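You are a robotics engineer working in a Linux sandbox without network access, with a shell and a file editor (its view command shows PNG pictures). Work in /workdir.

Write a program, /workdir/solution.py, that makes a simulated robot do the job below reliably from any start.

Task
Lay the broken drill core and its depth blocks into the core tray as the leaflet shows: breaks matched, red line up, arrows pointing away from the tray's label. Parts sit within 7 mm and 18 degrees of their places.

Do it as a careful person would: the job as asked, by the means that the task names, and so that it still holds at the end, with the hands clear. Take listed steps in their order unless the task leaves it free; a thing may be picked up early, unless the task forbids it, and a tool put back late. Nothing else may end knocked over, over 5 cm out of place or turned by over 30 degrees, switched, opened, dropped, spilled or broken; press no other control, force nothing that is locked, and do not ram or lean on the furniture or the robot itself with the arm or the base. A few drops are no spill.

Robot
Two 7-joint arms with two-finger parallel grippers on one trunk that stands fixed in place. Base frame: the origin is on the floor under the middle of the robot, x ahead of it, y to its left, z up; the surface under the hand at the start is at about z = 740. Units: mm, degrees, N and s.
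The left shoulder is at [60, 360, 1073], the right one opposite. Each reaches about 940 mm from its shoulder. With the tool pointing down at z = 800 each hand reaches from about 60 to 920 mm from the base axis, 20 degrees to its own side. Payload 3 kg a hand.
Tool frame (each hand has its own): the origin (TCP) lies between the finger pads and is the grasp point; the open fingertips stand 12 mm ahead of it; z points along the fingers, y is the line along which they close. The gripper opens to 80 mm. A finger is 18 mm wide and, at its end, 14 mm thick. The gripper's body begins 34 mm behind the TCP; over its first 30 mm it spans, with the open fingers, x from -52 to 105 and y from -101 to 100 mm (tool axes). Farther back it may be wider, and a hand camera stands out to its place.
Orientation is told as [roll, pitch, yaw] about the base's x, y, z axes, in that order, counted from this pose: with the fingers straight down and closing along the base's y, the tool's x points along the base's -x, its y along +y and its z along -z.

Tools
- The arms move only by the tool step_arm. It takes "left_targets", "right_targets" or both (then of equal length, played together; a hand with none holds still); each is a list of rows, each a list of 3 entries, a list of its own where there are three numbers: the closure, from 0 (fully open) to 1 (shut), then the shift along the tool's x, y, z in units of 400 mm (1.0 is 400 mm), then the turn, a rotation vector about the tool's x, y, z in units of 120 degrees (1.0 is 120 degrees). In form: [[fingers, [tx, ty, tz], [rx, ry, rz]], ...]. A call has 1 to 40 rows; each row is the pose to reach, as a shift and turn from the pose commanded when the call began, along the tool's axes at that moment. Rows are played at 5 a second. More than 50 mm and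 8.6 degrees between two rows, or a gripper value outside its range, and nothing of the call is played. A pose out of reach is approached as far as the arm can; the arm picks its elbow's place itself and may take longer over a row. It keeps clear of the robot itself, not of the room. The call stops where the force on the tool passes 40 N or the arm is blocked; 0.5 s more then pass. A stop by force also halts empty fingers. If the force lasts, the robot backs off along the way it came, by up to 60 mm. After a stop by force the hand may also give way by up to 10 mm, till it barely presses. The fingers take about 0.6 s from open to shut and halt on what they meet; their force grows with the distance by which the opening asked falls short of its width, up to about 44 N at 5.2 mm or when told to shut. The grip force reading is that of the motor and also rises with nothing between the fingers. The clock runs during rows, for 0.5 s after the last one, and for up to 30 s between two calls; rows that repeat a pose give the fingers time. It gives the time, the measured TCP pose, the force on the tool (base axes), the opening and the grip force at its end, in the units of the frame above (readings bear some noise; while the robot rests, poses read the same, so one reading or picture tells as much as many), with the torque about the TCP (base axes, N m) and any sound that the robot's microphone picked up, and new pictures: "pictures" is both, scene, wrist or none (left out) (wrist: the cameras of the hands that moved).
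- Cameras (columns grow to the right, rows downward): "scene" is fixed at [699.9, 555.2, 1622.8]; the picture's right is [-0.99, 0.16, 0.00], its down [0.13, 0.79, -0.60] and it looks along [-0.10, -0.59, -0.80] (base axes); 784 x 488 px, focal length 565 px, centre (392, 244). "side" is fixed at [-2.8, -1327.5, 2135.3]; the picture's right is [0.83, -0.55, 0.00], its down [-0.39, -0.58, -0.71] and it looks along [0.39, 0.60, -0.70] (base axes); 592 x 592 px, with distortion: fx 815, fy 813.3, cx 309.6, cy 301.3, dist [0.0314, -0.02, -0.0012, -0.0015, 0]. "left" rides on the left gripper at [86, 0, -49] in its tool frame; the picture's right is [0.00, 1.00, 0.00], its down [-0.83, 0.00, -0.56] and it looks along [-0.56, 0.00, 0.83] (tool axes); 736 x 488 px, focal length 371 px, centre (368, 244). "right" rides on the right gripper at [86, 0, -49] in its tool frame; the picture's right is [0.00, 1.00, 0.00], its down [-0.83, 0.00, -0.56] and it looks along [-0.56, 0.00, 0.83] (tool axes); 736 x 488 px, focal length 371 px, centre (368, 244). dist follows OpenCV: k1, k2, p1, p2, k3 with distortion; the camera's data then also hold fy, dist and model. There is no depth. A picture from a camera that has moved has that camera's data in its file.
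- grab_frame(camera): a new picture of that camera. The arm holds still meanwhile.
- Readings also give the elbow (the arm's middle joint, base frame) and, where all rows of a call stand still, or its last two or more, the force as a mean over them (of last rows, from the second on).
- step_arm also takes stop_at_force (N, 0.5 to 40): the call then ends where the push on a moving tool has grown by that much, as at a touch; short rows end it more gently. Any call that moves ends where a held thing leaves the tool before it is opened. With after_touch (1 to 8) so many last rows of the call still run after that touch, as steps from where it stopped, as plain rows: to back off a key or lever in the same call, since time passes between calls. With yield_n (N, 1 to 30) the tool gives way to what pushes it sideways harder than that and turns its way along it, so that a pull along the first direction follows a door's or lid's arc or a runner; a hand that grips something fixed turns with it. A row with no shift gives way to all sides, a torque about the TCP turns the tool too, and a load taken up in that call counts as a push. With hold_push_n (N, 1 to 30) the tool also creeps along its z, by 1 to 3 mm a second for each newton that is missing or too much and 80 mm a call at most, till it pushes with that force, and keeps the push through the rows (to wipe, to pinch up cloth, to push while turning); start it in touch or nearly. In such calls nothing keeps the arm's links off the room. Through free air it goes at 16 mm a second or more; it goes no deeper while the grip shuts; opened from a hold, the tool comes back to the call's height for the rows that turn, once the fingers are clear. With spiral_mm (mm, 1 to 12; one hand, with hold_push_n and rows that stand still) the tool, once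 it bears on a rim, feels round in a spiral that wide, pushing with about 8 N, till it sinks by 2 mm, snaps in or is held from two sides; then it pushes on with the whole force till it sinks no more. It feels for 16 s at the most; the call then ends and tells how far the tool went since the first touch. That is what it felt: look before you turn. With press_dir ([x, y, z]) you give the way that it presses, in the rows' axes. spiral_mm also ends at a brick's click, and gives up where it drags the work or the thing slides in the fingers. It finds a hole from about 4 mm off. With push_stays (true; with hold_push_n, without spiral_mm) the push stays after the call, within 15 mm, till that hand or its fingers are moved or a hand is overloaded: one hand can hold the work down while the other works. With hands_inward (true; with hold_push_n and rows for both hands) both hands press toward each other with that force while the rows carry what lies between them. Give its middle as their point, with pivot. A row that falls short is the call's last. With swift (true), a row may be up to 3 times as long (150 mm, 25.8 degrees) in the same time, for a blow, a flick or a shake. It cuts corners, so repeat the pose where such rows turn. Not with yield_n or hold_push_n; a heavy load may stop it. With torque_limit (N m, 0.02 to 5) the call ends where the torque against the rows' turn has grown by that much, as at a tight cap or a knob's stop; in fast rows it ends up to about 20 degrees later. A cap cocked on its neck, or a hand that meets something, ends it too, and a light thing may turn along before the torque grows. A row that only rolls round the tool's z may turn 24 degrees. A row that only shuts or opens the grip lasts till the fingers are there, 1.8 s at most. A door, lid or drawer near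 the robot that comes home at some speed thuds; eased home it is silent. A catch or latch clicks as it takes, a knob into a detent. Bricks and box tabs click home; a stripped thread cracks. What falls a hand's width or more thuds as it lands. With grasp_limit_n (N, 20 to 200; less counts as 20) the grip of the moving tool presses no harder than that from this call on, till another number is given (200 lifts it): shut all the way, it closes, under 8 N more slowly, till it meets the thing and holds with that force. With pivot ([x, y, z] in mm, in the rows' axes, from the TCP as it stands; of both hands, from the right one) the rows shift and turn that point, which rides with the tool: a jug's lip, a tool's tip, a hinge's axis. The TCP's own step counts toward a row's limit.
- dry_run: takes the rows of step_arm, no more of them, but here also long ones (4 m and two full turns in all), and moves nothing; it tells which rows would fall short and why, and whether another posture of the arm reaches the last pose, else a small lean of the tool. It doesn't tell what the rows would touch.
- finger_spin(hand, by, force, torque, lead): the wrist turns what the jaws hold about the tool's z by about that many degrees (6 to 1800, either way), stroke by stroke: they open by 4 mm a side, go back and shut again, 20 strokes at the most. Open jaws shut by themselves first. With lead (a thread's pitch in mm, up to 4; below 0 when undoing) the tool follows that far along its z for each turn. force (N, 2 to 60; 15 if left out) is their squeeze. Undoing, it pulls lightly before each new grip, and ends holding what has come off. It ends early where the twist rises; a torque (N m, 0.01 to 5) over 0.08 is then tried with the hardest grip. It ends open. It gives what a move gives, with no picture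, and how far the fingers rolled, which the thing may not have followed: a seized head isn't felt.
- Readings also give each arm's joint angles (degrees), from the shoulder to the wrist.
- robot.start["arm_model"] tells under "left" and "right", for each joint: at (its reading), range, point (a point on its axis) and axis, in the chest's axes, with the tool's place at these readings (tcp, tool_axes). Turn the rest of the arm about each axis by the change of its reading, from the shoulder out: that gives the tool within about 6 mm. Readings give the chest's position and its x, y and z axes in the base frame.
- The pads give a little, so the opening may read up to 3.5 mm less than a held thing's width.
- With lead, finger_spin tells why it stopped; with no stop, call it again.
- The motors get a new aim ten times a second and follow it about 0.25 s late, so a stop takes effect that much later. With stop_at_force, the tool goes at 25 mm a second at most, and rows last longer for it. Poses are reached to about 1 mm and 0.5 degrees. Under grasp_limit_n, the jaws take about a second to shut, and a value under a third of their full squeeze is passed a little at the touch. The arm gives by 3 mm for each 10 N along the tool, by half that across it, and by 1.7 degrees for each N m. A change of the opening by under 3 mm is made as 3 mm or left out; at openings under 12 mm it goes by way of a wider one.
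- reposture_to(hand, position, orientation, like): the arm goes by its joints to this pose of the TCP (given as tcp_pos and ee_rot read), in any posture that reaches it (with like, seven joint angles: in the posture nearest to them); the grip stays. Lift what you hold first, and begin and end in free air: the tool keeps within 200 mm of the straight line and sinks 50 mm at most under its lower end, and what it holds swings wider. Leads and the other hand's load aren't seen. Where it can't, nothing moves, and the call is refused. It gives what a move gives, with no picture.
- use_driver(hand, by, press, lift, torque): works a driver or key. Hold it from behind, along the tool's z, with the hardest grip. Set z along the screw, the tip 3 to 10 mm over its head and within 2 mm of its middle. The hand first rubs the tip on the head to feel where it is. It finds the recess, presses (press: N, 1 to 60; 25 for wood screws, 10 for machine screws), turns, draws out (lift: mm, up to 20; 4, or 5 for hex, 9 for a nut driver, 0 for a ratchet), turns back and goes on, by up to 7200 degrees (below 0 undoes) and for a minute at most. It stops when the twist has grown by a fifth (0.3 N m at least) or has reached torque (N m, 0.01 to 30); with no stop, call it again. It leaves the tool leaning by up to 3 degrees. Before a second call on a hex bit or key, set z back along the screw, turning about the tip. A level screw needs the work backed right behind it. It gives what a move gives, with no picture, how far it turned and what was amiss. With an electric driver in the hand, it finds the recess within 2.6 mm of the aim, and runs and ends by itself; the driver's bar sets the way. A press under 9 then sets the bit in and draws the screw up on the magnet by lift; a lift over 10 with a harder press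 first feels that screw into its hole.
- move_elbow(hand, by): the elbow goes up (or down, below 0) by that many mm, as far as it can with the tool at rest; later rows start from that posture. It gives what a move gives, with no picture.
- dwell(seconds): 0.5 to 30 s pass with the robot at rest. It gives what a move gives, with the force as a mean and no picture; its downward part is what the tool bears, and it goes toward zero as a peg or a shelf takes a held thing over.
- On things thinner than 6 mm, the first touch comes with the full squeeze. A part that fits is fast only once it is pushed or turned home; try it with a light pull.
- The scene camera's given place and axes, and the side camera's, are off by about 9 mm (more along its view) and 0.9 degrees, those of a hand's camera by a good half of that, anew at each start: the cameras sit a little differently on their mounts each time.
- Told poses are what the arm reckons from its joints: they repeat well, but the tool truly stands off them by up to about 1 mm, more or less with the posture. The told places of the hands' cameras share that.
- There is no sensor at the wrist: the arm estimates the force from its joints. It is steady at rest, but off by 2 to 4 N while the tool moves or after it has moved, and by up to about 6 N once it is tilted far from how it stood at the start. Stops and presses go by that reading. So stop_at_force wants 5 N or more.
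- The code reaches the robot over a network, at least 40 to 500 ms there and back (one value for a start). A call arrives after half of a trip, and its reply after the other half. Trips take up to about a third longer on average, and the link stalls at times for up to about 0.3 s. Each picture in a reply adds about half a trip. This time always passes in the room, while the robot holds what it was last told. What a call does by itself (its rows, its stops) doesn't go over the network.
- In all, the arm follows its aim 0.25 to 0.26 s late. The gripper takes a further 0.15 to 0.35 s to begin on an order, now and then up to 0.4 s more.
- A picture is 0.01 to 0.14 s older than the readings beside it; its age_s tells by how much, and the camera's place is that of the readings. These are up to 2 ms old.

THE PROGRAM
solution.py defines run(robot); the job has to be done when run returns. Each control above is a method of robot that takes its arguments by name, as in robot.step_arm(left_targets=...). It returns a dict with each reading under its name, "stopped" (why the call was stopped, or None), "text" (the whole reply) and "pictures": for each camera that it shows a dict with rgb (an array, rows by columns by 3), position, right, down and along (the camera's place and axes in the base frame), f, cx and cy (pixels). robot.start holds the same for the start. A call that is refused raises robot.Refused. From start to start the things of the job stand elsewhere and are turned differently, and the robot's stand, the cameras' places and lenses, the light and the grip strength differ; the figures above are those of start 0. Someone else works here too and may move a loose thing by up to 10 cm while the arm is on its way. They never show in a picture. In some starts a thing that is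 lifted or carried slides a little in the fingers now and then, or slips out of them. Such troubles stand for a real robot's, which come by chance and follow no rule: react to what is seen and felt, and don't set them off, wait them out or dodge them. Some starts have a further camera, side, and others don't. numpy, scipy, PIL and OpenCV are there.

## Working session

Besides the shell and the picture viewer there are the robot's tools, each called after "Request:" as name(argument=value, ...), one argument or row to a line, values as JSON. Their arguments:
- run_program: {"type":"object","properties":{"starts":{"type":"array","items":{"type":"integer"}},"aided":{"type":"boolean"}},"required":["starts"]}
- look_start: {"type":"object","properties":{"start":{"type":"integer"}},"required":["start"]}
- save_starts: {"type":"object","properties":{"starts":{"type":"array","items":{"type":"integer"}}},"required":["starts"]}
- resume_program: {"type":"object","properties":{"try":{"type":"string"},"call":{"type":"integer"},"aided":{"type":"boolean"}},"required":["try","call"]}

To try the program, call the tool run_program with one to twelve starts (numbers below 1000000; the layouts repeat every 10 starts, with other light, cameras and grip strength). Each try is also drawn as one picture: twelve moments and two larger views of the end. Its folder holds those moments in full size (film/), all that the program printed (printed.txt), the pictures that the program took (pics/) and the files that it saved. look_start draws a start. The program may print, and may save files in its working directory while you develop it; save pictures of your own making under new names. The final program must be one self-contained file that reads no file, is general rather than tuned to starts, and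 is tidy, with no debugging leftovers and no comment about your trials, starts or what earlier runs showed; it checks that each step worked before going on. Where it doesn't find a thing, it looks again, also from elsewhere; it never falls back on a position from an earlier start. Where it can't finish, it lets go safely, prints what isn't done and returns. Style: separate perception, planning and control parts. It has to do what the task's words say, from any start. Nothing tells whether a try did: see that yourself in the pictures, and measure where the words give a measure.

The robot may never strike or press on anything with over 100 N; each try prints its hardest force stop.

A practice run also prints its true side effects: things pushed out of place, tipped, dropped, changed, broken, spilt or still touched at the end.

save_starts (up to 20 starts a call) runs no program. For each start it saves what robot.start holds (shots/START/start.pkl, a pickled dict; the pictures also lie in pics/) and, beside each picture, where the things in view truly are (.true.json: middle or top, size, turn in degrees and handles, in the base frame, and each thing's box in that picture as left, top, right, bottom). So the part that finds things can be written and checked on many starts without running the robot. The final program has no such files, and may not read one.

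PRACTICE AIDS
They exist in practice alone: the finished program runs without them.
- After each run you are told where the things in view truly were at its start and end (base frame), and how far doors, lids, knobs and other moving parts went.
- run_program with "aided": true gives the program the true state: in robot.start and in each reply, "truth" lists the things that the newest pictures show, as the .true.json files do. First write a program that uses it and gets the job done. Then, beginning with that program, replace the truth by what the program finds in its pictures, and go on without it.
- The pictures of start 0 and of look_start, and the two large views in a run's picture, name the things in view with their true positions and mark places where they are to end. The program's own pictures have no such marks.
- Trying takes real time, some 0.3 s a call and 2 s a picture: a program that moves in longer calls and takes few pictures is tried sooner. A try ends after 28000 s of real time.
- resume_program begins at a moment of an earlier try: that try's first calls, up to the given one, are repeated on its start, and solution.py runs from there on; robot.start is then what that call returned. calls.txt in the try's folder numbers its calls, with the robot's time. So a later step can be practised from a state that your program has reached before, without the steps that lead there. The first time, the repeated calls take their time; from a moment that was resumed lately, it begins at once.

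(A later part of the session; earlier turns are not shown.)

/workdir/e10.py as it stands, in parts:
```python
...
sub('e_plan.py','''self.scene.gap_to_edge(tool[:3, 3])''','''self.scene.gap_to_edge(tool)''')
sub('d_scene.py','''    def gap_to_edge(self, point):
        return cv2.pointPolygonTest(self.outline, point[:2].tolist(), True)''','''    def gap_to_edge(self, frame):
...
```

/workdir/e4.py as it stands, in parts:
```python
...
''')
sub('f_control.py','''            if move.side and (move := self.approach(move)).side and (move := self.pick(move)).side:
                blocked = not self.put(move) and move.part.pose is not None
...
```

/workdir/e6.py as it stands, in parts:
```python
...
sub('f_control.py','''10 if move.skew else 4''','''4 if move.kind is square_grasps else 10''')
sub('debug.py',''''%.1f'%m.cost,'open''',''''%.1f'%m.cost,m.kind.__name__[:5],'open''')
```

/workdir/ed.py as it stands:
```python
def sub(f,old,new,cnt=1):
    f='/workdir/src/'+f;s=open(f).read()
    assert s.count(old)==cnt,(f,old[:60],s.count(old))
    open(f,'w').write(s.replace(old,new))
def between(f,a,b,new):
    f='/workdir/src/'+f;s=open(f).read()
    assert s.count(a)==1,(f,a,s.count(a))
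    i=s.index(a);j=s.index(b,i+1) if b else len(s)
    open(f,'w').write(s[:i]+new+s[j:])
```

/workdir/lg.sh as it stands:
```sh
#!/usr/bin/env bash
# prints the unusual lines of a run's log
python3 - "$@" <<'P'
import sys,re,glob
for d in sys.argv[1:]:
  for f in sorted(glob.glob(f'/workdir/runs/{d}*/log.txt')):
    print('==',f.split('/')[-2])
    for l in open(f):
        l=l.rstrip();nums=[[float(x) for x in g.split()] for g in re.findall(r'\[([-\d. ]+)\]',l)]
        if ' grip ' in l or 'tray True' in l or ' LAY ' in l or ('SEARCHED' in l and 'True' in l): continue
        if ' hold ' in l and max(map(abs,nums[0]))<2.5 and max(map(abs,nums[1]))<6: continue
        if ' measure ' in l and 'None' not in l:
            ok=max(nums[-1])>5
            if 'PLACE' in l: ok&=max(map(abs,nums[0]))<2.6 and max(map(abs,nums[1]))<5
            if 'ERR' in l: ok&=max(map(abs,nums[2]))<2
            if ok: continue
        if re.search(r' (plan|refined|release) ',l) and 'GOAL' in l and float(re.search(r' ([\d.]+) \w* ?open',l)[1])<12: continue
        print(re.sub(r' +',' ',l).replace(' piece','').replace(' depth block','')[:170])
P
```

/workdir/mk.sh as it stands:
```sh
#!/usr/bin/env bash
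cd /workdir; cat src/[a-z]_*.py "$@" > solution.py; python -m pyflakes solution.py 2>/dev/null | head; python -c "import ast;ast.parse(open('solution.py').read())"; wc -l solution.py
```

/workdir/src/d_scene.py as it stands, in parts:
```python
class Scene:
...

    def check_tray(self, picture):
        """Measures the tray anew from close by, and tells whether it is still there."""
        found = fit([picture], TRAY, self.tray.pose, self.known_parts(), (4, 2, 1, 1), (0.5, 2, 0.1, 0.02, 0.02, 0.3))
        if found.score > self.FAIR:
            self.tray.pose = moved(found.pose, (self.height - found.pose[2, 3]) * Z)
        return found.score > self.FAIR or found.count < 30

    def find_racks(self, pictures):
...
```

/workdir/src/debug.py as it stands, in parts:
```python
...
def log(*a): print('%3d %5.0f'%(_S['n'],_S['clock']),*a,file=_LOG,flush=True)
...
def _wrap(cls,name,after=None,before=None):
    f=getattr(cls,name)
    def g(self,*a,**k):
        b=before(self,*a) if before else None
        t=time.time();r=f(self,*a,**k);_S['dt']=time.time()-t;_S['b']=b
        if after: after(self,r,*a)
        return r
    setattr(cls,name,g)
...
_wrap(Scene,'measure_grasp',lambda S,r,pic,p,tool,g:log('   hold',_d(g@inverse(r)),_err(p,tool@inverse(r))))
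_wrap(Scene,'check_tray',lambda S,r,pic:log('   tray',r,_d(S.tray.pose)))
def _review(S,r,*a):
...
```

View /workdir/v/a.png

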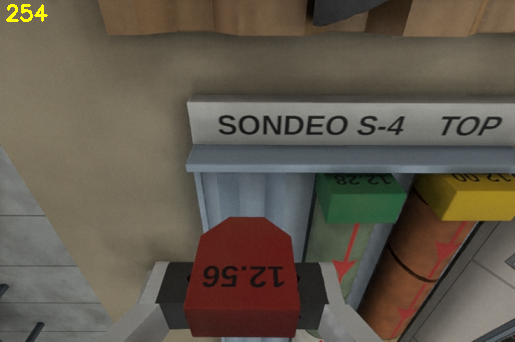

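```bash
cd /workdir && python - <<'E'
from ed import *
sub('d_scene.py','''    def check_tray(self, picture):
        """Measures the tray anew from close by, and tells whether it is still there."""''','''    def measure_tray(self, picture):
        """Refines the tray's pose from close by."""''')
sub('d_scene.py','''        return found.score > self.FAIR or found.count < 30
''','')
sub('f_control.py','check_tray','measure_tray',2)
sub('debug.py',"_wrap(Scene,'check_tray',lambda S,r,pic:log('   tray',r,","_wrap(Scene,'measure_tray',lambda S,r,pic:log('   tray',True,")
E
sed -i 's/check_tray/measure_tray/' evm.py; ./mk.sh src/debug.py
```

```text
1972 solution.py
```

Request:
run_program(
  starts=[66,67,68,69,70,71],
)

```text
start 66: the program ran to its end; ended at 999 s after 426 calls; force stops 0; side effects: none; picture: runs/025_start66/film.png
truly, at the start (base frame, mm): yellow depth block middle [586.0, -280.0, 760.0], turned -35.0 degrees; short laterite piece middle [893.0, -456.0, 758.0], turned 47.0 degrees; long laterite piece middle [642.0, 342.0, 758.0], turned -17.0 degrees; short sandstone piece middle [568.0, -101.0, 758.0], turned -13.0 degrees; long sandstone piece middle [700.0, -519.0, 766.0], turned -90.0 degrees; green depth block middle [589.0, -8.0, 760.0], turned -93.0 degrees; long marl piece middle [544.0, 90.0, 758.0], turned 98.0 degrees; short marl piece middle [768.0, -539.0, 766.0], turned -90.0 degrees; long limestone piece middle [549.0, -422.0, 758.0], turned 168.0 degrees; short limestone piece middle [543.0, 222.0, 758.0], turned 178.0 degrees; red depth block middle [529.0, -261.0, 760.0], turned 28.0 degrees; short basalt piece middle [700.0, -397.0, 766.0], turned -90.0 degrees; long basalt piece middle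 [700.0, 106.0, 766.0], turned -90.0 degrees; short granite piece middle [802.0, 342.0, 758.0], turned -107.0 degrees; long granite piece middle [612.0, -605.0, 758.0], turned 164.0 degrees; white depth block middle [541.0, -173.0, 760.0], turned 146.0 degrees
truly, at the end (base frame, mm): yellow depth block middle [774.0, -17.0, 765.0], turned -90.0 degrees; short laterite piece middle [774.0, -61.0, 763.0], turned -90.0 degrees; long laterite piece middle [772.0, -128.0, 763.0], turned -90.0 degrees; short sandstone piece middle [773.0, -199.0, 763.0], turned -90.0 degrees; long sandstone piece middle [774.0, -264.0, 763.0], turned -90.0 degrees; green depth block middle [715.0, -17.0, 765.0], turned 90.0 degrees; long marl piece middle [715.0, -76.0, 763.0], turned -90.0 degrees; short marl piece middle [715.0, -141.0, 763.0], turned -90.0 degrees; long limestone piece middle [714.0, -212.0, 763.0], turned -90.0 degrees; short limestone piece middle [714.0, -279.0, 763.0], turned -90.0 degrees; red depth block middle [658.0, -17.0, 765.0], turned 90.0 degrees; short basalt piece middle [656.0, -57.0, 763.0], turned -90.0 degrees; long basalt piece middle [657.0, -122.0, 763.0], turned -90.0 degrees; short granite piece middle [657.0, -182.0, 763.0], turned -90.0 degrees; long granite piece middle [657.0, -250.0, 763.0], turned -90.0 degrees; white depth block middle [657.0, -301.0, 765.0], turned -90.0 degrees
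Done: all parts are seen within 1.3 mm and 2.4 degrees of their places.

start 67: the program ran to its end; ended at 660 s after 300 calls; force stops 0; side effects: none; picture: runs/025_start67/film.png
truly, at the start (base frame, mm): yellow depth block middle [552.0, -144.0, 760.0], turned 154.0 degrees; short laterite piece middle [549.0, -389.0, 758.0], turned -38.0 degrees; long laterite piece middle [548.0, 293.0, 758.0], turned -125.0 degrees; short sandstone piece middle [537.0, 156.0, 758.0], turned -127.0 degrees; long sandstone piece middle [548.0, -486.0, 758.0], turned -52.0 degrees; green depth block middle [541.0, -53.0, 760.0], turned -92.0 degrees; long marl piece middle [632.0, 221.0, 766.0], turned -90.0 degrees; short marl piece middle [877.0, -532.0, 758.0], turned -83.0 degrees; long limestone piece middle [632.0, -526.0, 766.0], turned 90.0 degrees; short limestone piece middle [858.0, 323.0, 758.0], turned 88.0 degrees; red depth block middle [564.0, 39.0, 760.0], turned 5.0 degrees; short basalt piece middle [700.0, -397.0, 766.0], turned -90.0 degrees; long basalt piece middle [700.0, 106.0, 766.0], turned -90.0 degrees; short granite piece middle [768.0, 240.0, 766.0], turned 90.0 degrees; long granite piece middle [768.0, -405.0, 766.0], turned -90.0 degrees; white depth block middle [548.0, -266.0, 760.0], turned 92.0 degrees
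truly, at the end (base frame, mm): yellow depth block middle [773.0, -17.0, 765.0], turned 90.0 degrees; short laterite piece middle [773.0, -61.0, 763.0], turned -90.0 degrees; long laterite piece middle [773.0, -128.0, 763.0], turned -90.0 degrees; short sandstone piece middle [773.0, -199.0, 763.0], turned -90.0 degrees; long sandstone piece middle [773.0, -263.0, 763.0], turned -90.0 degrees; green depth block middle [715.0, -16.0, 765.0], turned -90.0 degrees; long marl piece middle [715.0, -75.0, 763.0], turned -90.0 degrees; short marl piece middle [715.0, -140.0, 763.0], turned -90.0 degrees; long limestone piece middle [714.0, -212.0, 763.0], turned -90.0 degrees; short limestone piece middle [715.0, -280.0, 763.0], turned -91.0 degrees; red depth block middle [657.0, -17.0, 765.0], turned -90.0 degrees; short basalt piece middle [657.0, -59.0, 763.0], turned -91.0 degrees; long basalt piece middle [656.0, -122.0, 763.0], turned -90.0 degrees; short granite piece middle [657.0, -184.0, 763.0], turned -90.0 degrees; long granite piece middle [657.0, -250.0, 763.0], turned -90.0 degrees; white depth block middle [657.0, -301.0, 765.0], turned 90.0 degrees
Done: all parts are seen within 1.5 mm and 2.7 degrees of their places.

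start 68: the program ran to its end; ended at 737 s after 334 calls; force stops 0; side effects: none; picture: runs/025_start68/film.png
truly, at the start (base frame, mm): yellow depth block middle [592.0, -20.0, 760.0], turned -16.0 degrees; short laterite piece middle [559.0, -237.0, 758.0], turned 165.0 degrees; long laterite piece middle [782.0, 230.0, 766.0], turned -87.0 degrees; short sandstone piece middle [562.0, 103.0, 758.0], turned 60.0 degrees; long sandstone piece middle [700.0, -420.0, 766.0], turned -90.0 degrees; green depth block middle [577.0, -87.0, 760.0], turned -150.0 degrees; long marl piece middle [872.0, 279.0, 758.0], turned -92.0 degrees; short marl piece middle [846.0, -437.0, 758.0], turned 88.0 degrees; long limestone piece middle [632.0, -426.0, 766.0], turned 90.0 degrees; short limestone piece middle [541.0, 237.0, 758.0], turned 17.0 degrees; red depth block middle [551.0, -142.0, 760.0], turned -77.0 degrees; short basalt piece middle [551.0, -416.0, 758.0], turned 65.0 degrees; long basalt piece middle [715.0, 221.0, 766.0], turned -87.0 degrees; short granite piece middle [775.0, 359.0, 766.0], turned 93.0 degrees; long granite piece middle [769.0, -281.0, 766.0], turned 90.0 degrees; white depth block middle [542.0, -314.0, 760.0], turned 55.0 degrees
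truly, at the end (base frame, mm): yellow depth block middle [773.0, 83.0, 765.0], turned 90.0 degrees; short laterite piece middle [773.0, 40.0, 763.0], turned -90.0 degrees; long laterite piece middle [774.0, -28.0, 763.0], turned -90.0 degrees; short sandstone piece middle [773.0, -100.0, 763.0], turned -90.0 degrees; long sandstone piece middle [774.0, -164.0, 763.0], turned -90.0 degrees; green depth block middle [715.0, 83.0, 765.0], turned 90.0 degrees; long marl piece middle [714.0, 24.0, 763.0], turned -90.0 degrees; short marl piece middle [715.0, -41.0, 763.0], turned -90.0 degrees; long limestone piece middle [715.0, -113.0, 763.0], turned -90.0 degrees; short limestone piece middle [716.0, -179.0, 763.0], turned -90.0 degrees; red depth block middle [657.0, 83.0, 765.0], turned -90.0 degrees; short basalt piece middle [656.0, 42.0, 763.0], turned -90.0 degrees; long basalt piece middle [658.0, -23.0, 763.0], turned -90.0 degrees; short granite piece middle [656.0, -83.0, 763.0], turned -90.0 degrees; long granite piece middle [657.0, -150.0, 763.0], turned -90.0 degrees; white depth block middle [657.0, -203.0, 765.0], turned 90.0 degrees
The long laterite piece slipped out of the hand.
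The long limestone piece slipped out of the hand.
Done: all parts are seen within 1.1 mm and 3.0 degrees of their places.

start 69: the program ran to its end; ended at 847 s after 356 calls; force stops 0; side effects: none; picture: runs/025_start69/film.png
truly, at the start (base frame, mm): yellow depth block middle [543.0, -304.0, 760.0], turned -26.0 degrees; short laterite piece middle [632.0, -300.0, 766.0], turned -90.0 degrees; long laterite piece middle [557.0, 163.0, 758.0], turned -108.0 degrees; short sandstone piece middle [632.0, 195.0, 766.0], turned 90.0 degrees; long sandstone piece middle [700.0, -419.0, 766.0], turned -90.0 degrees; green depth block middle [553.0, 55.0, 760.0], turned -25.0 degrees; long marl piece middle [687.0, 446.0, 758.0], turned 108.0 degrees; short marl piece middle [951.0, -344.0, 758.0], turned -109.0 degrees; long limestone piece middle [547.0, -460.0, 758.0], turned -123.0 degrees; short limestone piece middle [545.0, 309.0, 758.0], turned -86.0 degrees; red depth block middle [569.0, -207.0, 760.0], turned 47.0 degrees; short basalt piece middle [547.0, -118.0, 758.0], turned -107.0 degrees; long basalt piece middle [921.0, 272.0, 758.0], turned -88.0 degrees; short granite piece middle [850.0, 193.0, 758.0], turned 178.0 degrees; long granite piece middle [768.0, -305.0, 766.0], turned -90.0 degrees; white depth block middle [561.0, -16.0, 760.0], turned -38.0 degrees
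truly, at the end (base frame, mm): yellow depth block middle [774.0, 84.0, 765.0], turned 90.0 degrees; short laterite piece middle [774.0, 40.0, 763.0], turned -90.0 degrees; long laterite piece middle [773.0, -28.0, 763.0], turned -90.0 degrees; short sandstone piece middle [773.0, -99.0, 763.0], turned -90.0 degrees; long sandstone piece middle [773.0, -163.0, 763.0], turned -90.0 degrees; green depth block middle [715.0, 85.0, 765.0], turned 90.0 degrees; long marl piece middle [714.0, 24.0, 763.0], turned -90.0 degrees; short marl piece middle [714.0, -41.0, 763.0], turned -90.0 degrees; long limestone piece middle [715.0, -112.0, 763.0], turned -90.0 degrees; short limestone piece middle [715.0, -179.0, 763.0], turned -90.0 degrees; red depth block middle [657.0, 85.0, 765.0], turned 90.0 degrees; short basalt piece middle [656.0, 43.0, 763.0], turned -90.0 degrees; long basalt piece middle [657.0, -21.0, 763.0], turned -90.0 degrees; short granite piece middle [657.0, -83.0, 763.0], turned -90.0 degrees; long granite piece middle [657.0, -149.0, 763.0], turned -90.0 degrees; white depth block middle [657.0, -201.0, 765.0], turned 90.0 degrees
Done: all parts are seen within 1.6 mm and 2.9 degrees of their places.

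start 70: the program ran to its end; ended at 1216 s after 533 calls; force stops 0; side effects: none; picture: runs/025_start70/film.png
truly, at the start (base frame, mm): yellow depth block middle [546.0, -277.0, 760.0], turned -91.0 degrees; short laterite piece middle [527.0, -506.0, 758.0], turned -99.0 degrees; long laterite piece middle [551.0, 123.0, 758.0], turned -102.0 degrees; short sandstone piece middle [874.0, 223.0, 758.0], turned 43.0 degrees; long sandstone piece middle [707.0, -614.0, 766.0], turned -91.0 degrees; green depth block middle [561.0, -435.0, 760.0], turned -51.0 degrees; long marl piece middle [632.0, 121.0, 766.0], turned -90.0 degrees; short marl piece middle [906.0, -617.0, 758.0], turned -39.0 degrees; long limestone piece middle [639.0, -619.0, 766.0], turned 89.0 degrees; short limestone piece middle [648.0, 250.0, 758.0], turned 63.0 degrees; red depth block middle [553.0, -97.0, 760.0], turned 167.0 degrees; short basalt piece middle [708.0, -491.0, 766.0], turned -91.0 degrees; long basalt piece middle [700.0, 6.0, 766.0], turned -90.0 degrees; short granite piece middle [897.0, 88.0, 758.0], turned 178.0 degrees; long granite piece middle [567.0, -618.0, 758.0], turned -57.0 degrees; white depth block middle [564.0, -161.0, 760.0], turned 83.0 degrees
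truly, at the end (base frame, mm): yellow depth block middle [774.0, -117.0, 765.0], turned 90.0 degrees; short laterite piece middle [773.0, -161.0, 763.0], turned -91.0 degrees; long laterite piece middle [773.0, -229.0, 763.0], turned -90.0 degrees; short sandstone piece middle [941.0, 248.0, 758.0], turned 49.0 degrees; long sandstone piece middle [773.0, -363.0, 763.0], turned -90.0 degrees; green depth block middle [715.0, -118.0, 765.0], turned 90.0 degrees; long marl piece middle [715.0, -175.0, 763.0], turned -90.0 degrees; short marl piece middle [714.0, -241.0, 763.0], turned -90.0 degrees; long limestone piece middle [715.0, -313.0, 763.0], turned -89.0 degrees; short limestone piece middle [716.0, -380.0, 763.0], turned -90.0 degrees; red depth block middle [657.0, -116.0, 765.0], turned -90.0 degrees; short basalt piece middle [657.0, -157.0, 763.0], turned -90.0 degrees; long basalt piece middle [657.0, -221.0, 763.0], turned -90.0 degrees; short granite piece middle [657.0, -282.0, 763.0], turned -89.0 degrees; long granite piece middle [657.0, -350.0, 763.0], turned -90.0 degrees; white depth block middle [657.0, -401.0, 765.0], turned 90.0 degrees
Not done: the short sandstone piece is not at its place in the tray.

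start 71: the program ran to its end; ended at 877 s after 401 calls; force stops 0; side effects: none; picture: runs/025_start71/film.png
truly, at the start (base frame, mm): yellow depth block middle [581.0, -92.0, 760.0], turned -27.0 degrees; short laterite piece middle [682.0, -300.0, 766.0], turned -90.0 degrees; long laterite piece middle [905.0, 194.0, 758.0], turned 165.0 degrees; short sandstone piece middle [919.0, 297.0, 758.0], turned 98.0 degrees; long sandstone piece middle [588.0, -395.0, 758.0], turned 87.0 degrees; green depth block middle [600.0, 8.0, 760.0], turned -39.0 degrees; long marl piece middle [692.0, 319.0, 766.0], turned -90.0 degrees; short marl piece middle [818.0, -439.0, 766.0], turned -90.0 degrees; long limestone piece middle [618.0, -528.0, 758.0], turned -16.0 degrees; short limestone piece middle [604.0, 266.0, 758.0], turned -61.0 degrees; red depth block middle [593.0, -254.0, 760.0], turned 81.0 degrees; short basalt piece middle [926.0, -366.0, 758.0], turned 81.0 degrees; long basalt piece middle [760.0, 204.0, 766.0], turned -90.0 degrees; short granite piece middle [689.0, 435.0, 758.0], turned -160.0 degrees; long granite piece middle [818.0, -305.0, 766.0], turned -90.0 degrees; white depth block middle [601.0, 103.0, 760.0], turned -24.0 degrees
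truly, at the end (base frame, mm): yellow depth block middle [823.0, 83.0, 765.0], turned 91.0 degrees; short laterite piece middle [823.0, 40.0, 763.0], turned -89.0 degrees; long laterite piece middle [822.0, -30.0, 763.0], turned -90.0 degrees; short sandstone piece middle [823.0, -99.0, 763.0], turned -90.0 degrees; long sandstone piece middle [824.0, -164.0, 763.0], turned -90.0 degrees; green depth block middle [764.0, 84.0, 765.0], turned -90.0 degrees; long marl piece middle [765.0, 25.0, 763.0], turned -90.0 degrees; short marl piece middle [765.0, -40.0, 763.0], turned -90.0 degrees; long limestone piece middle [765.0, -113.0, 763.0], turned -90.0 degrees; short limestone piece middle [765.0, -179.0, 763.0], turned -90.0 degrees; red depth block middle [707.0, 82.0, 765.0], turned 90.0 degrees; short basalt piece middle [707.0, 43.0, 763.0], turned -90.0 degrees; long basalt piece middle [706.0, -21.0, 763.0], turned -90.0 degrees; short granite piece middle [708.0, -84.0, 763.0], turned -90.0 degrees; long granite piece middle [707.0, -151.0, 763.0], turned -90.0 degrees; white depth block middle [708.0, -202.0, 765.0], turned 90.0 degrees
The white depth block slipped out of the hand.
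Done: all parts are seen within 2.9 mm and 3.3 degrees of their places.
```

```bash
cd /workdir && ls runs | tail -8 && ./lg.sh 025_start70 | head -80; ls runs/025_start70
```

```text
024_start64
024_start65
025_start66
025_start67
025_start68
025_start69
025_start70
025_start71
== 025_start70
 60 96 survey True [ 715.5 -260.5 739.9][-90. -0. 0.1] 2 racks, leaflet [ -0.1 109.8 -0.2] missing ['long limestone'] 497s
 63 131 FOUND long limestone [ 638.8 -621.6 765.9][88.6 0. -0.1]
101 221 plan short sandstone left 20.4 squar open 44 lift 0.0 REST [544. -20. 757.9][180. -0. 0.] 4.5s
107 240 measure short sandstone None scores [0. 0. 0.]
107 240 plan NO MOVE
107 240 INSPECT
122 273 plan NO MOVE
122 273 INSPECT
135 302 plan NO MOVE
135 302 INSPECT
148 332 plan NO MOVE
148 332 INSPECT
160 360 plan NO MOVE
160 360 INSPECT
172 388 plan NO MOVE
172 388 INSPECT
225 505 plan short marl right 19.0 squar open 44 lift 5.5 GOAL 0.7s
227 511 refined short marl right 17.9 squar open 44 lift 5.5 GOAL 0.0s
311 693 plan short granite left 20.9 squar open 44 lift 0.0 REST [ 556. -240. 757.9][180. -0. 0.] 1.0s
366 813 INSPECT
370 822 plan NO MOVE
370 822 INSPECT
380 844 plan NO MOVE
380 844 INSPECT
394 878 plan NO MOVE
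394 878 INSPECT
407 908 plan NO MOVE
407 908 INSPECT
420 939 plan NO MOVE
420 939 INSPECT
433 970 plan NO MOVE
433 970 INSPECT
446 1002 INSPECT
453 1018 plan NO MOVE
453 1018 INSPECT
462 1039 plan NO MOVE
462 1039 INSPECT
474 1070 plan NO MOVE
474 1070 INSPECT
487 1101 plan NO MOVE
487 1101 INSPECT
500 1132 plan NO MOVE
500 1132 INSPECT
512 1163 plan NO MOVE
512 1163 INSPECT
524 1194 INSPECT
533 1216 END real 1307s cpu 236s 304 MB worst seen [570.5 150.5] true tilt -1
calls.txt
film
film.png
log.txt
pics
printed.txt
solution.py
state.pkl
```

```bash
cd /workdir && cat src/e_plan.py
```

```text
# ======================================================================================
# Planning
# ======================================================================================

HOVER, LOW_HOVER, SPARE_OPENING, SKEW_OPENING, STROKE = 55.0, 25.0, 8.0, 52.0, 34.0

# Poses of the tool in a part's frame. kind is the function that lists them.
Grasps = namedtuple("Grasps", "kind tools openings costs")

# One hold of a part, which is let go at end, raised by lift; or one stroke that rolls it toward end.
Move = namedtuple("Move", "cost part side kind grasp opening end lift", defaults=[None] * 7)
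NO_MOVE = Move(np.inf)


def arm_joints(side, tools):
    """Where the wrist and the raised elbow are for these tool poses, and the way from the tool's axis to the wrist."""
    axes, shoulder = tools[:, :3, 2], SHOULDERS[side]
    behind, elbows = tools[:, :3, 3] - WRIST_BEHIND * axes, shoulder
    leftward = unit(np.cross(Z, behind - shoulder))
    for _ in range(2):
        hinges = np.cross(axes, elbows - behind)
        aside = unit(np.cross(hinges * np.sign(dot(hinges, leftward))[:, None] + 50 * leftward, axes))
        wrists = behind + WRIST_ASIDE * aside
        span, outward = norm(wrists - shoulder)[:, None], unit(wrists - shoulder)
        along = (span ** 2 + UPPER_ARM ** 2 - FOREARM ** 2) / (2 * span)
        up = np.sqrt(np.maximum(UPPER_ARM ** 2 - along ** 2, 0)) * unit(Z - outward * outward[:, 2:])
        elbows = shoulder + along * outward + up
    return wrists, elbows, aside


def twists_of(side, tools, aside):
    """How far the arm's last joint is turned from the middle of its range."""
    return wrapped(bearing(aside, tools[:, :3, 0], tools[:, :3, 1]) + 45 * SIDES[side])


def posture_costs(side, tools):
    """How awkward these tool poses are for the arm; infinite where it can't take them."""
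    wrists, elbows, aside = arm_joints(side, tools)
    slack = UPPER_ARM + FOREARM - norm(wrists - SHOULDERS[side])
    twist = np.abs(twists_of(side, tools, aside))
    bend, tilt = bearing(elbows - wrists, -tools[:, :3, 2], aside), tilt_of(tools @ FINGERS_DOWN)
    strains = np.maximum([tilt / 25, np.maximum((25 - slack) / 12, 0) ** 1.5, (twist - 130) / 14, (20 - bend) / 12], 0)
    off_trunk = (slack < 470) & (tools[:, 0, 3] > np.interp(tools[:, 2, 3], (900, 1000), (400, 280)))
    in_range = (slack > 6) & (twist < 156) & (bend > -10) & (bend < 155) & (tilt < 56)
    return np.where(off_trunk & in_range, np.square(strains).sum(axis=0), np.inf)


def split(side, tool):
    """A tool pose as position, lean and yaw, with the yaw counted within the range of the arm's last joint."""
    lean = unit(np.cross(tool[:3, 2], Z)) * tilt_of(tool @ FINGERS_DOWN)
    yaw = angles_of(moved(tool, turn=-lean) @ FINGERS_DOWN)[0]
    outward = tool[:3, 3] - SHOULDERS[side]
    twist = twists_of(side, tool[None], arm_joints(side, tool[None])[2])[0]
    rough_yaw = np.degrees(np.arctan2(outward[1], outward[0])) - 45 * SIDES[side] + twist
    return np.r_[tool[:3, 3], lean[:2], rough_yaw + wrapped(yaw - rough_yaw)]


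def path_through(side, tools, stride=30.0):
    """Tool poses in short steps from the first of the given ones through the others."""
    path = [tools[0]]
    for start, end in itertools.pairwise(split(side, tool) for tool in tools):
        count = int(np.ceil(max(norm((end - start)[:3]) / stride, norm((end - start)[3:]) / 7.0)))
        path += [moved(tool_pose(step[:3], step[5]), turn=np.r_[step[3:5], 0])
                 for step in np.linspace(start, end, count + 1)[1:]]


def above(tools, height):
    """Tool poses drawn upward in the plane of the pads, so that open fingers slip past what is between them."""
    closing = tools[..., :3, 1]
    return moved(tools, height * unit(Z - closing * closing[..., 2:]))


def pad_depth(pitch):
    """How far a pad reaches below the TCP when the tool is pitched."""
    return PAD_AHEAD * np.cos(np.radians(pitch)) + PAD_HALF_WIDTH * abs(np.sin(np.radians(pitch)))


def some_of(grasps, chosen):
    return Grasps(grasps.kind, *(values[chosen] for values in grasps[1:]))


def grasps_from(kind, shape, holds):
    """Each hold is a frame on the part, how far the pads reach past it, the tool's pitch, the opening and a cost."""
    tools = np.array([frame @ pose((0, 0, pad_depth(pitch) - bite), 0, pitch) for frame, bite, pitch, _, _ in holds])
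    tools = (tools[:, None] @ [FINGERS_DOWN, pose(yaw=180) @ FINGERS_DOWN]).reshape(-1, 4, 4)
    behind = dot(tools[:, :3, 2], tools[:, :3, 3]) - (tools[:, :3, 2] @ shape.corners.T).min(axis=1)
    return some_of(Grasps(kind, tools, *np.repeat([hold[3:] for hold in holds], 2, axis=0).T), behind < PALM_BEHIND - 1)


@functools.cache
def square_grasps(part):
    """The tool's poses in a part's frame in which the pads lie flat on the part."""
    if isinstance(shape := part.shape, Core):
        return grasps_from(square_grasps, shape, [
            (pose((x, 0, 0), roll=roll), bite, pitch, 2 * Core.RADIUS + SPARE_OPENING, cost + (x / 11) ** 2)
            for x in (0, -12, 12, -24, 24) if abs(x) < shape.length / 2 - 12
            for roll in np.arange(-180, 180, 4.5) for pitch in range(-50, 51, 10)
            for bite, cost in ((9.0, 0.0), (4.8, 0.4), (2.8, 1.5 + abs(pitch) / 10))])
    return grasps_from(square_grasps, shape, [
        (pose(z * Z, yaw, quarter), bite, pitch, 2 * half_width + SPARE_OPENING, cost + z / 4)
        for yaw, half_width in ((0, shape.high[1]), (90, shape.high[0]))
        for quarter, z in ((0, 0), (180, 0), (90, 0), (-90, 0), (90, 9), (-90, 9)) for pitch in range(-50, 51, 5)
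        for bite, cost in ((6.0, 0.0), (0.0, 0.4), (-8.5, 1.5)) if quarter == 0 or bite >= 0])


def contact_lengths(core, level, tools):
    """For each tool pose, how long a stretch of a core both pads close on. Its slanted ends don't count."""
    (x_low, _, z_low), (x_high, _, z_high), _ = FINGER_BOXES[0]
    start, end = core.prisms[0].ends + np.abs(core.prisms[0].slopes) * (Core.RADIUS, -Core.RADIUS)
    flanks = apply(level, grid(np.arange(start, end), (Core.RADIUS, -Core.RADIUS), [0]).reshape(-1, 3))
    x, _, z = apply(inverse(tools), flanks).T
    return ((x_low < x) & (x < x_high) & (z_low < z) & (z < z_high)).reshape(-1, 2, len(tools)).sum(axis=0).min(axis=0)


def skew_grasps(part):
    """Grasps aslant across a part as it lies, or by a core's ends. They serve to bring it out of an awkward spot."""
    shape, (_, slope, roll) = part.shape, angles_of(part.pose)
    if isinstance(shape, Core):
        level = pose(roll=-roll)
        ways = [(90, 0, 9.0, 0), (90, 0, 1.0, 1), (0, 0, -2.0, 8)]
        ways += [(skew, x, bite, abs(skew) / 18 + abs(x) / 10)
                 for skew in (22, -22, 33, -33) for x in range(-24, 25, 8) for bite in (6.0, 11.0)]
    else:
        level = pose(pitch=slope, roll=roll).T
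        ways = [(skew, 0, bite, 12 * (1 - np.abs(level @ pose(yaw=skew))[:, 1].max()) - bite / 4)
                for skew in range(0, 180, 15) for bite in (6.0, 1.0, -4.0)]
    _, tools, _, costs = grasps_from(skew_grasps, shape, [
        (level @ pose(yaw=skew, roll=lean) @ pose(x * X), bite, pitch, WIDE_OPEN, cost + abs(lean) / 10)
        for skew, x, bite, cost in ways for lean in range(-12, 13, 4) for pitch in range(-50, 51, 5)])
    if isinstance(shape, Core):
        aslant = np.abs(tools[:, 0, 1] * norm(tools[:, 1:3, 1])) > 0.28
        contacts = contact_lengths(shape, level, tools[aslant])
        costs[aslant] += np.where(contacts >= 12, 40 / contacts.clip(1), np.inf)
    gaps = np.concatenate([shape.distance(apply(some, HAND.fingers(WIDE_OPEN)), 20).min(axis=1)
                           for some in np.array_split(tools, 40)])
    openings = np.clip(WIDE_OPEN - 2 * (gaps - 6), SKEW_OPENING, WIDE_OPEN)
    return some_of(Grasps(skew_grasps, tools, openings, costs), gaps > 2.5)


def touches(part):
    """The tool's poses in which one fingertip of the open hand lies on top of a core."""
    tools, costs = [], []
    for yaw, lean, pitch in itertools.product(range(0, 360, 15), (18, 12, -12, -18), range(-40, 41, 10)):
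        tool = pose(yaw=yaw, roll=lean) @ tool_pose((0, 0, 0), 0, pitch)
        for finger in np.split(apply(tool, HAND_CORNERS.fingers(WIDE_OPEN)), 2):
            tip = finger[finger[:, 2] < finger[:, 2].min() + 0.1].mean(axis=0)
            for x in (0, 8, -8, 15, -15):
                tools.append(moved(tool, (x, 0, Core.RADIUS) - tip))
                costs.append((x / 10) ** 2)
    tools = pose(roll=-angles_of(part.pose)[2]) @ tools
    return Grasps(touches, tools, np.full(len(tools), WIDE_OPEN), np.array(costs))


def rolled(frame, distance):
    """A core's pose once it has rolled along the table, toward its right if the distance is above 0."""
    return moved(frame @ pose(roll=np.degrees(distance / Core.RADIUS)), distance * np.cross(frame[:3, 0], Z))


def squared(move):
    """A move as it is once the jaws have turned a core that lay aslant between them."""
    up, closing = move.part.pose[2, :3], move.grasp[:3, 1]
    turn = moved(pose(), turn=up * np.degrees(np.arctan(closing[0] / (closing @ np.cross(up, X)))))
    return move._replace(grasp=turn @ move.grasp, end=move.end @ turn.T, opening=2 * Core.RADIUS + SPARE_OPENING)


def short_of(rest, start, shape):
    """The pose in which a part is let go for a rest. One hold can't make a quarter turn, so it tips the last bit."""
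    axis = np.cross(rest[2, :3], start[2, :3])
    end = rest @ moved(pose(), turn=-15 * axis * (norm(axis) > 0.95))
    return moved(end, (apply(rest, shape.corners)[:, 2].min() - apply(end, shape.corners)[:, 2].min()) * Z)


class Planner:
    """Chooses moves and paths that keep the hand clear of all that the scene holds."""
    REGRASP, CLUTTER_RADIUS = 12.0, 10.0

    def __init__(self, scene):
        self.scene = scene
        self.mishaps = {side: [] for side in SIDES}

    def room(self, points, without=None, limit=16.0):
        """For each row of points, their least distance from the table and from all that is on it."""
        columns = np.ascontiguousarray(np.moveaxis(points, -1, 0))
        lows, highs = columns.min(axis=2).T - limit, columns.max(axis=2).T + limit
        room = np.minimum(lows[:, 2] - self.scene.height, 0) + limit
        for thing in self.scene.solids(without):
            corners = apply(thing.pose, thing.shape.corners)
            near = ((lows < corners.max(axis=0)) & (highs > corners.min(axis=0))).all(axis=1)
            if near.any():
                room[near] = np.minimum(room[near], thing.distance(points[near], limit).min(axis=1))
        near = self.scene.clutter.query((lows + highs) / 2, distance_upper_bound=400)[0] < norm(highs - lows) / 2
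        distances = self.scene.clutter.query(points[near], distance_upper_bound=limit + self.CLUTTER_RADIUS)[0]
        room[near] = np.minimum(room[near], distances.min(axis=1) - self.CLUTTER_RADIUS)
        return room

    def finger_room(self, tools, openings, without=None, hand=HAND):
        return self.room(apply(tools, hand.fingers(openings)), without)

    def arm_room(self, side, tools, without=None, hand=HAND):
        """The room around the hand's body, the wrist and the forearm."""
        wrists, elbows, aside = arm_joints(side, tools)
        across, forearm = np.cross(tools[:, :3, 2], aside), unit(elbows - wrists)
        balls = [tools[:, :3, 3] - behind * tools[:, :3, 2] for behind in (140, 190, 240)]
        balls += [wrists + 50 * sign * across + back * forearm for sign in (-1, 0, 1) for back in (0, 70, 140)]
        return np.minimum(self.room(apply(tools, hand.body), without), self.room(np.stack(balls, 1), without, 71) - 55)

    def reach_costs(self, side, tools):
        """The cost of gripping or letting go at these tool poses, were there room all round."""
        costs = np.full(len(tools), np.inf)
        upright = (tools[:, 2, 2] < -0.55) & (np.abs(tools[:, 2, 1]) < 0.4)
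        costs[upright] = posture_costs(side, tools[upright])
        return costs + sum(5 * alike(tools, mishap, 15, 12) for mishap in self.mishaps[side])

    def room_costs(self, side, part, tools, openings, most_lift, hand=HAND):
        """The cost of tight room at these tool poses, and how far each has to be raised to clear the fingers."""
        lifts, costs = np.zeros(len(tools)), np.full(len(tools), np.inf)
        fingers = self.finger_room(tools, openings, part, hand)
        if (wide := openings >= SKEW_OPENING).any():
            fingers[wide] = np.minimum(fingers[wide], self.finger_room(tools[wide], 0.6 * openings[wide], part, hand))
        while (tight := (fingers < 0.8) & (lifts + 1.0 - fingers <= most_lift)).any():
            lifts[tight] += 1.0 - fingers[tight]
            fingers[tight] = self.finger_room(moved(tools[tight], lifts[tight, None] * Z), openings[tight], part, hand)
        clear = fingers >= 0.8
        if clear.any():
            tools = moved(tools[clear], lifts[clear, None] * Z)
            approach = np.concatenate([tools, above(tools, HOVER / 2), above(tools, HOVER), moved(tools, HOVER * Z)])
            body = self.arm_room(side, approach, part, hand).reshape(4, -1).min(axis=0)
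            costs[clear] = np.where(body > 2, 5 * np.exp(-body / 3) + (lifts[clear] / 2.5) ** 2, np.inf)
        return costs, lifts

    def best_move(self, part, start, ends, bound=np.inf, grasps=None, sides=SIDES):
        """The best way to take a part in a single hold from a pose to any of some (pose, extra cost) pairs.

        The cheapest grasps are checked first with the hand's corners, and then with its whole skin.
        """
        grasps, best = grasps or square_grasps(part), Move(bound)
        options = {}
        for side in sides:
            costs = grasps.costs + self.reach_costs(side, start @ grasps.tools)
            options[side] = some_of(grasps._replace(costs=costs), costs < bound)
        for (end, extra), side in itertools.product(ends, sides):
            kind, tools, openings, floor = some_of(options[side], options[side].costs + extra < best.cost)
            picks, puts = start @ tools, end @ tools
            floor = floor + extra + self.reach_costs(side, puts)
            costs, lifts, checks = floor.copy(), np.zeros(len(floor)), np.zeros(len(floor), int)
            while costs.min(initial=np.inf) < best.cost:
                first = costs.argmin()
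                if checks[first] == 2:
                    best = Move(costs[first], part, side, kind, tools[first], openings[first], end, lifts[first])
                    break
                hand, count = ((HAND_CORNERS, 100), (HAND, 6))[checks[first]]
                due = np.flatnonzero((checks == checks[first]) & (costs < best.cost))
                due = due[np.argsort(costs[due])[:count]]
                checks[due] += 1
                costs[due] = floor[due] + self.room_costs(side, part, picks[due], openings[due], 0, hand)[0]
                due = due[costs[due] < best.cost]
                more, lifts[due] = self.room_costs(side, part, puts[due], openings[due], 6, hand)
                costs[due] += more
        return best if best.side else NO_MOVE

    def goals(self, part, rolls=(0, -4.5, 4.5)):
        """The poses in which a part may be let go at its place; a core rights itself from a slight roll."""
        return [(place @ pose(roll=roll), (roll / 2.5) ** 2) for place in self.scene.places(part)
                for roll in (rolls if isinstance(part.shape, Core) else [0])]

    def free_spots(self, part):
        """Places on the bare table with much room around them, near the robot's middle."""
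        points = GROUND + self.scene.height * Z
        bare = self.scene.bare.copy()
        for thing in self.scene.solids():
            bare[thing.distance(points + 10 * Z, 8) < 6] = thing is part and not self.scene.floor_under(part.pose)
        space = ndimage.distance_transform_edt(ndimage.binary_closing(bare)) * CELL
        farthest = np.max([norm((points - shoulder)[..., :2]) for shoulder in SHOULDERS.values()], axis=0)
        worth = (space > 30) * (np.minimum(space, 70) - np.maximum(farthest - 760, 0) / 8)
        return [points[cell] for cell in itertools.islice(peaks_of(worth, 0, 50), 8)]

    def rests(self, part, attitudes, in_tray=True):
        """Free poses, each with a cost, in which a part can be set down to be taken anew; the cheapest first."""
        rests = [(pose(spot, yaw) @ rest, 2 + 0.3 * rank + 1.5 * abs(np.sin(np.radians(yaw))) + tilt_of(rest) / 2)
                 for rank, spot in enumerate(self.free_spots(part)) for rest in attitudes for yaw in range(0, 360, 45)]
        if in_tray and any(tilt_of(rest) < 1 for rest in attitudes):
            rests += [(self.scene.tray.pose @ pose((x, y, part.place[2, 3]), yaw), 0.0)
                      for x in range(-90, 91, 45) for y in (-TRAY_PITCH, 0) if y < part.place[1, 3] for yaw in (0, 180)]
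        skins = apply(np.reshape([rest for rest, _ in rests], (-1, 4, 4)), part.shape.skin)
        free = self.room(skins + 2 * Z, part) > 0.5
        for other in self.scene.known_parts(part):
            free &= other.distance(skins, 20).min(axis=1) > 18
        return sorted(itertools.compress(rests, free), key=lambda pair: pair[1])

    def move_on(self, part):
        """The move that takes a part to its place, or else to a rest from which that is easier."""
        goals = self.goals(part)
        best, found = self.best_move(part, part.pose, goals), 0
        if best.cost < self.REGRASP + 4:
            return best
        attitudes = [rest for rest in part.shape.rests_near(part.pose) if tilt_of(rest) < tilt_of(part.pose) + 9]
        for rest, extra in self.rests(part, attitudes):
            bound = best.cost - self.REGRASP
            if bound <= extra or found == 5:
                break
            move = self.best_move(part, part.pose, [(short_of(rest, part.pose, part.shape), extra)], bound)
            if move.side:
                own, *others = part.shape.rests_near(rest)
                righter = [(short_of(rest @ inverse(own) @ other, rest, part.shape), self.REGRASP + tilt_of(other) / 3)
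                           for other in others if tilt_of(other) < tilt_of(rest) - 9]
                onward = self.best_move(part, rest, goals + righter, bound - move.cost)
                if onward.side:
                    best, found = move._replace(cost=move.cost + onward.cost + self.REGRASP), found + 1
        return best

    def move_aside(self, part):
        """A move that takes a part, much as it lies, to a free spot of the table."""
        def to_table(grasps, attitude):
            if not self.can_take(part, part.pose, grasps):
                return NO_MOVE
            rests = [(rest, extra) for rest, extra in self.rests(part, [attitude], False)
                     if norm((rest - part.pose)[:2, 3]) > 150]
            return self.best_move(part, part.pose, rests, grasps=grasps)

        attitude = part.shape.rests_near(part.pose)[0]
        if (move := to_table(square_grasps(part), attitude)).side:
            return move
        if isinstance(part.shape, Block):
            attitude = pose((0, 0, 0), 0, *angles_of(part.pose)[1:])
            attitude[2, 3] = -apply(attitude, part.shape.corners)[:, 2].min()
        return to_table(skew_grasps(part), attitude)

    def roll_on(self, part, suits):
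        """A stroke that rolls a core over the table toward the nearest pose that suits."""
        best, scene = NO_MOVE, self.scene
        if isinstance(part.shape, Block) or scene.floor_under(part.pose) or abs(part.pose[2, 0]) > 0.05:
            return best
        for sign in (1, -1):
            ends = np.array([rolled(part.pose, sign * count * STROKE / 2) for count in range(1, 7)])
            free = np.minimum.accumulate(self.room(apply(ends, part.shape.skin) + 4 * Z, part)) > 2
            end = next(filter(suits, ends[free]), None)
            if end is not None and scene.gap_to_edge(end) > min(scene.gap_to_edge(part.pose) - 12, 90):
                way = (end - part.pose)[:3, 3]
                move = self.best_move(part, part.pose, [(moved(part.pose, 0.75 * STROKE * unit(way)), norm(way))],
                                      best.cost, touches(part))
                best = move if move.side else best
        return best

    def can_take(self, part, frame, grasps=None, bound=30.0):
        return bool(self.best_move(part, frame, [(frame, 0.0)], bound, grasps).side)

    def next_move(self, part):
        """The next move toward laying a part. It may be that of another part, which is in the way."""
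        def loose_within(frame, distance):
            gaps = {other: other.distance(apply(frame, part.shape.skin), 100).min()
                    for other in self.scene.known_parts(part) if self.scene.misfit(other)[0] > 12}
            return sorted((other for other in gaps if gaps[other] < distance), key=gaps.get)

        def moves():
            yield from map(self.move_aside, loose_within(place, 15))
            if loose_within(place, -3):
                return
            if tilt_of(part.pose) > 45:
                yield self.roll_on(part, lambda end: tilt_of(end) < 30 and self.can_take(part, end, bound=3.0))
            if self.can_take(part, part.pose):
                yield self.move_on(part)
                if self.scene.gap_to_things(part, apply(part.pose, part.shape.skin), 30) == 30:
                    return
            yield self.move_aside(part)
            yield from map(self.move_aside, loose_within(part.pose, 60))
            yield self.roll_on(part, lambda end: self.can_take(part, end))

        place = self.scene.places(part)[0]
        return next((move for move in moves() if move.side), NO_MOVE)

    def refined(self, move):
        """Much the same move, fitted to the pose that its part is now known to have."""
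        grasps = move.kind(move.part)
        ends = self.goals(move.part) if self.scene.misfit(move.part, move.end)[0] < 1 else [(move.end, 0.0)]
        return self.best_move(move.part, move.part.pose, ends, move.cost + 8,
                              some_of(grasps, alike(grasps.tools, move.grasp, 15, 20)), [move.side])

    def release(self, move, ends):
        """The move, its part already held, led to the best of some (pose, extra cost) pairs."""
        if not ends:
            return NO_MOVE
        tools = np.array([end for end, _ in ends]) @ move.grasp
        costs, lifts = self.room_costs(move.side, move.part, tools, np.full(len(ends), move.opening), 8)
        costs += self.reach_costs(move.side, tools).clip(max=60) + [extra for _, extra in ends]
        best = costs.argmin()
        return move._replace(cost=costs[best], end=ends[best][0], lift=lifts[best]) if costs[best] < np.inf else NO_MOVE

    def hover_at(self, frame):
        """How high a part is held above a pose that it leaves or is bound for."""
        return HOVER if self.scene.floor_under(frame) else LOW_HOVER

    def entry(self, part, end):
        """The shift along the tray at which a part comes down clear of its neighbours."""
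        shifts = np.arange(-10, 24, 0.5)[:, None] * self.scene.tray.pose[:3, 0]
        slices = np.concatenate([part.shape.corners * (share, 1, 1) for share in np.linspace(0, 1, 15)])
        room = self.room(apply(end, slices) + 8 * Z + shifts[:, None], part, 3.5)
        return shifts[np.argmax(room - 0.02 * norm(shifts))]

    def view_of(self, point, distance):
        """The arm and the tool pose that best show a point from above; None for both where there is none."""
        aim = CAMERA_PLACE + distance * CAMERA_AIM
        yaws, pitches = grid((0, -35, 35), (15, 0, -15, -30)).reshape(-1, 2).T
        tools = np.array([tool_pose(point, yaw, pitch) @ pose(-aim) for yaw, pitch in zip(yaws, pitches)])
        best = np.inf, None, None
        for side in SIDES:
            clear = np.minimum(self.arm_room(side, tools), self.finger_room(tools, WIDE_OPEN)) > 15
            costs = posture_costs(side, tools) + np.abs(yaws) / 50 - pitches / 12 - SIDES[side] * point[1] / 200
            if clear.any() and costs[clear].min() < best[0]:
                best = costs[clear].min(), side, tools[clear][costs[clear].argmin()]
        return best[1:]

    def route(self, side, start, goal, opening, load=None):
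        """A clear path between two tool poses, or None.

        load is a held part's points in the tool's frame. It is kept low near the table's edge, or away from it.
        """
        def via(tool, pull):
            level = tool[2, 3] if load is None else max(start[2, 3], goal[2, 3])
            inward = unit((SHOULDERS[side] - tool[:3, 3]) * [1, 1, 0])
            return moved(tool, (level + rise - tool[2, 3]) * Z + pull * inward)

        def exposure(tool):
            return max(1 - self.scene.gap_to_edge(tool) / 130, 0) * (tool[2, 3] - self.scene.height) / 25

        best, least = None, np.inf
        stride, pulls = (30, (0, 60, 160, 260)) if load is None else (20, (0, 60, -90, 160, 260))
        ways = itertools.product((0, 25, 45, 80, 150), pulls, pulls)
        for cost, rise, first, last in sorted((np.abs(way) @ (2, 1, 1) / 30, *way) for way in ways):
            if cost < least:
                path = path_through(side, [start, via(start, first), via(goal, last), goal], stride)
                cost += 30 * np.isinf(posture_costs(side, path[1:-1])).sum()
                cost += 0 if load is None else sum(map(exposure, path))
            if cost < least:
                rooms = [self.arm_room(side, path, hand=ROUGH_HAND), self.finger_room(path, opening, hand=ROUGH_HAND)]
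                room = np.min(rooms if load is None else rooms + [self.room(apply(path, load))], axis=0)
                cost += np.sum(((14 - room[1:-1]).clip(0) / 4) ** 4)
                if cost < least and room.min() > min(1.5, room[0] - 1):
                    best, least = path, cost
        return best
```

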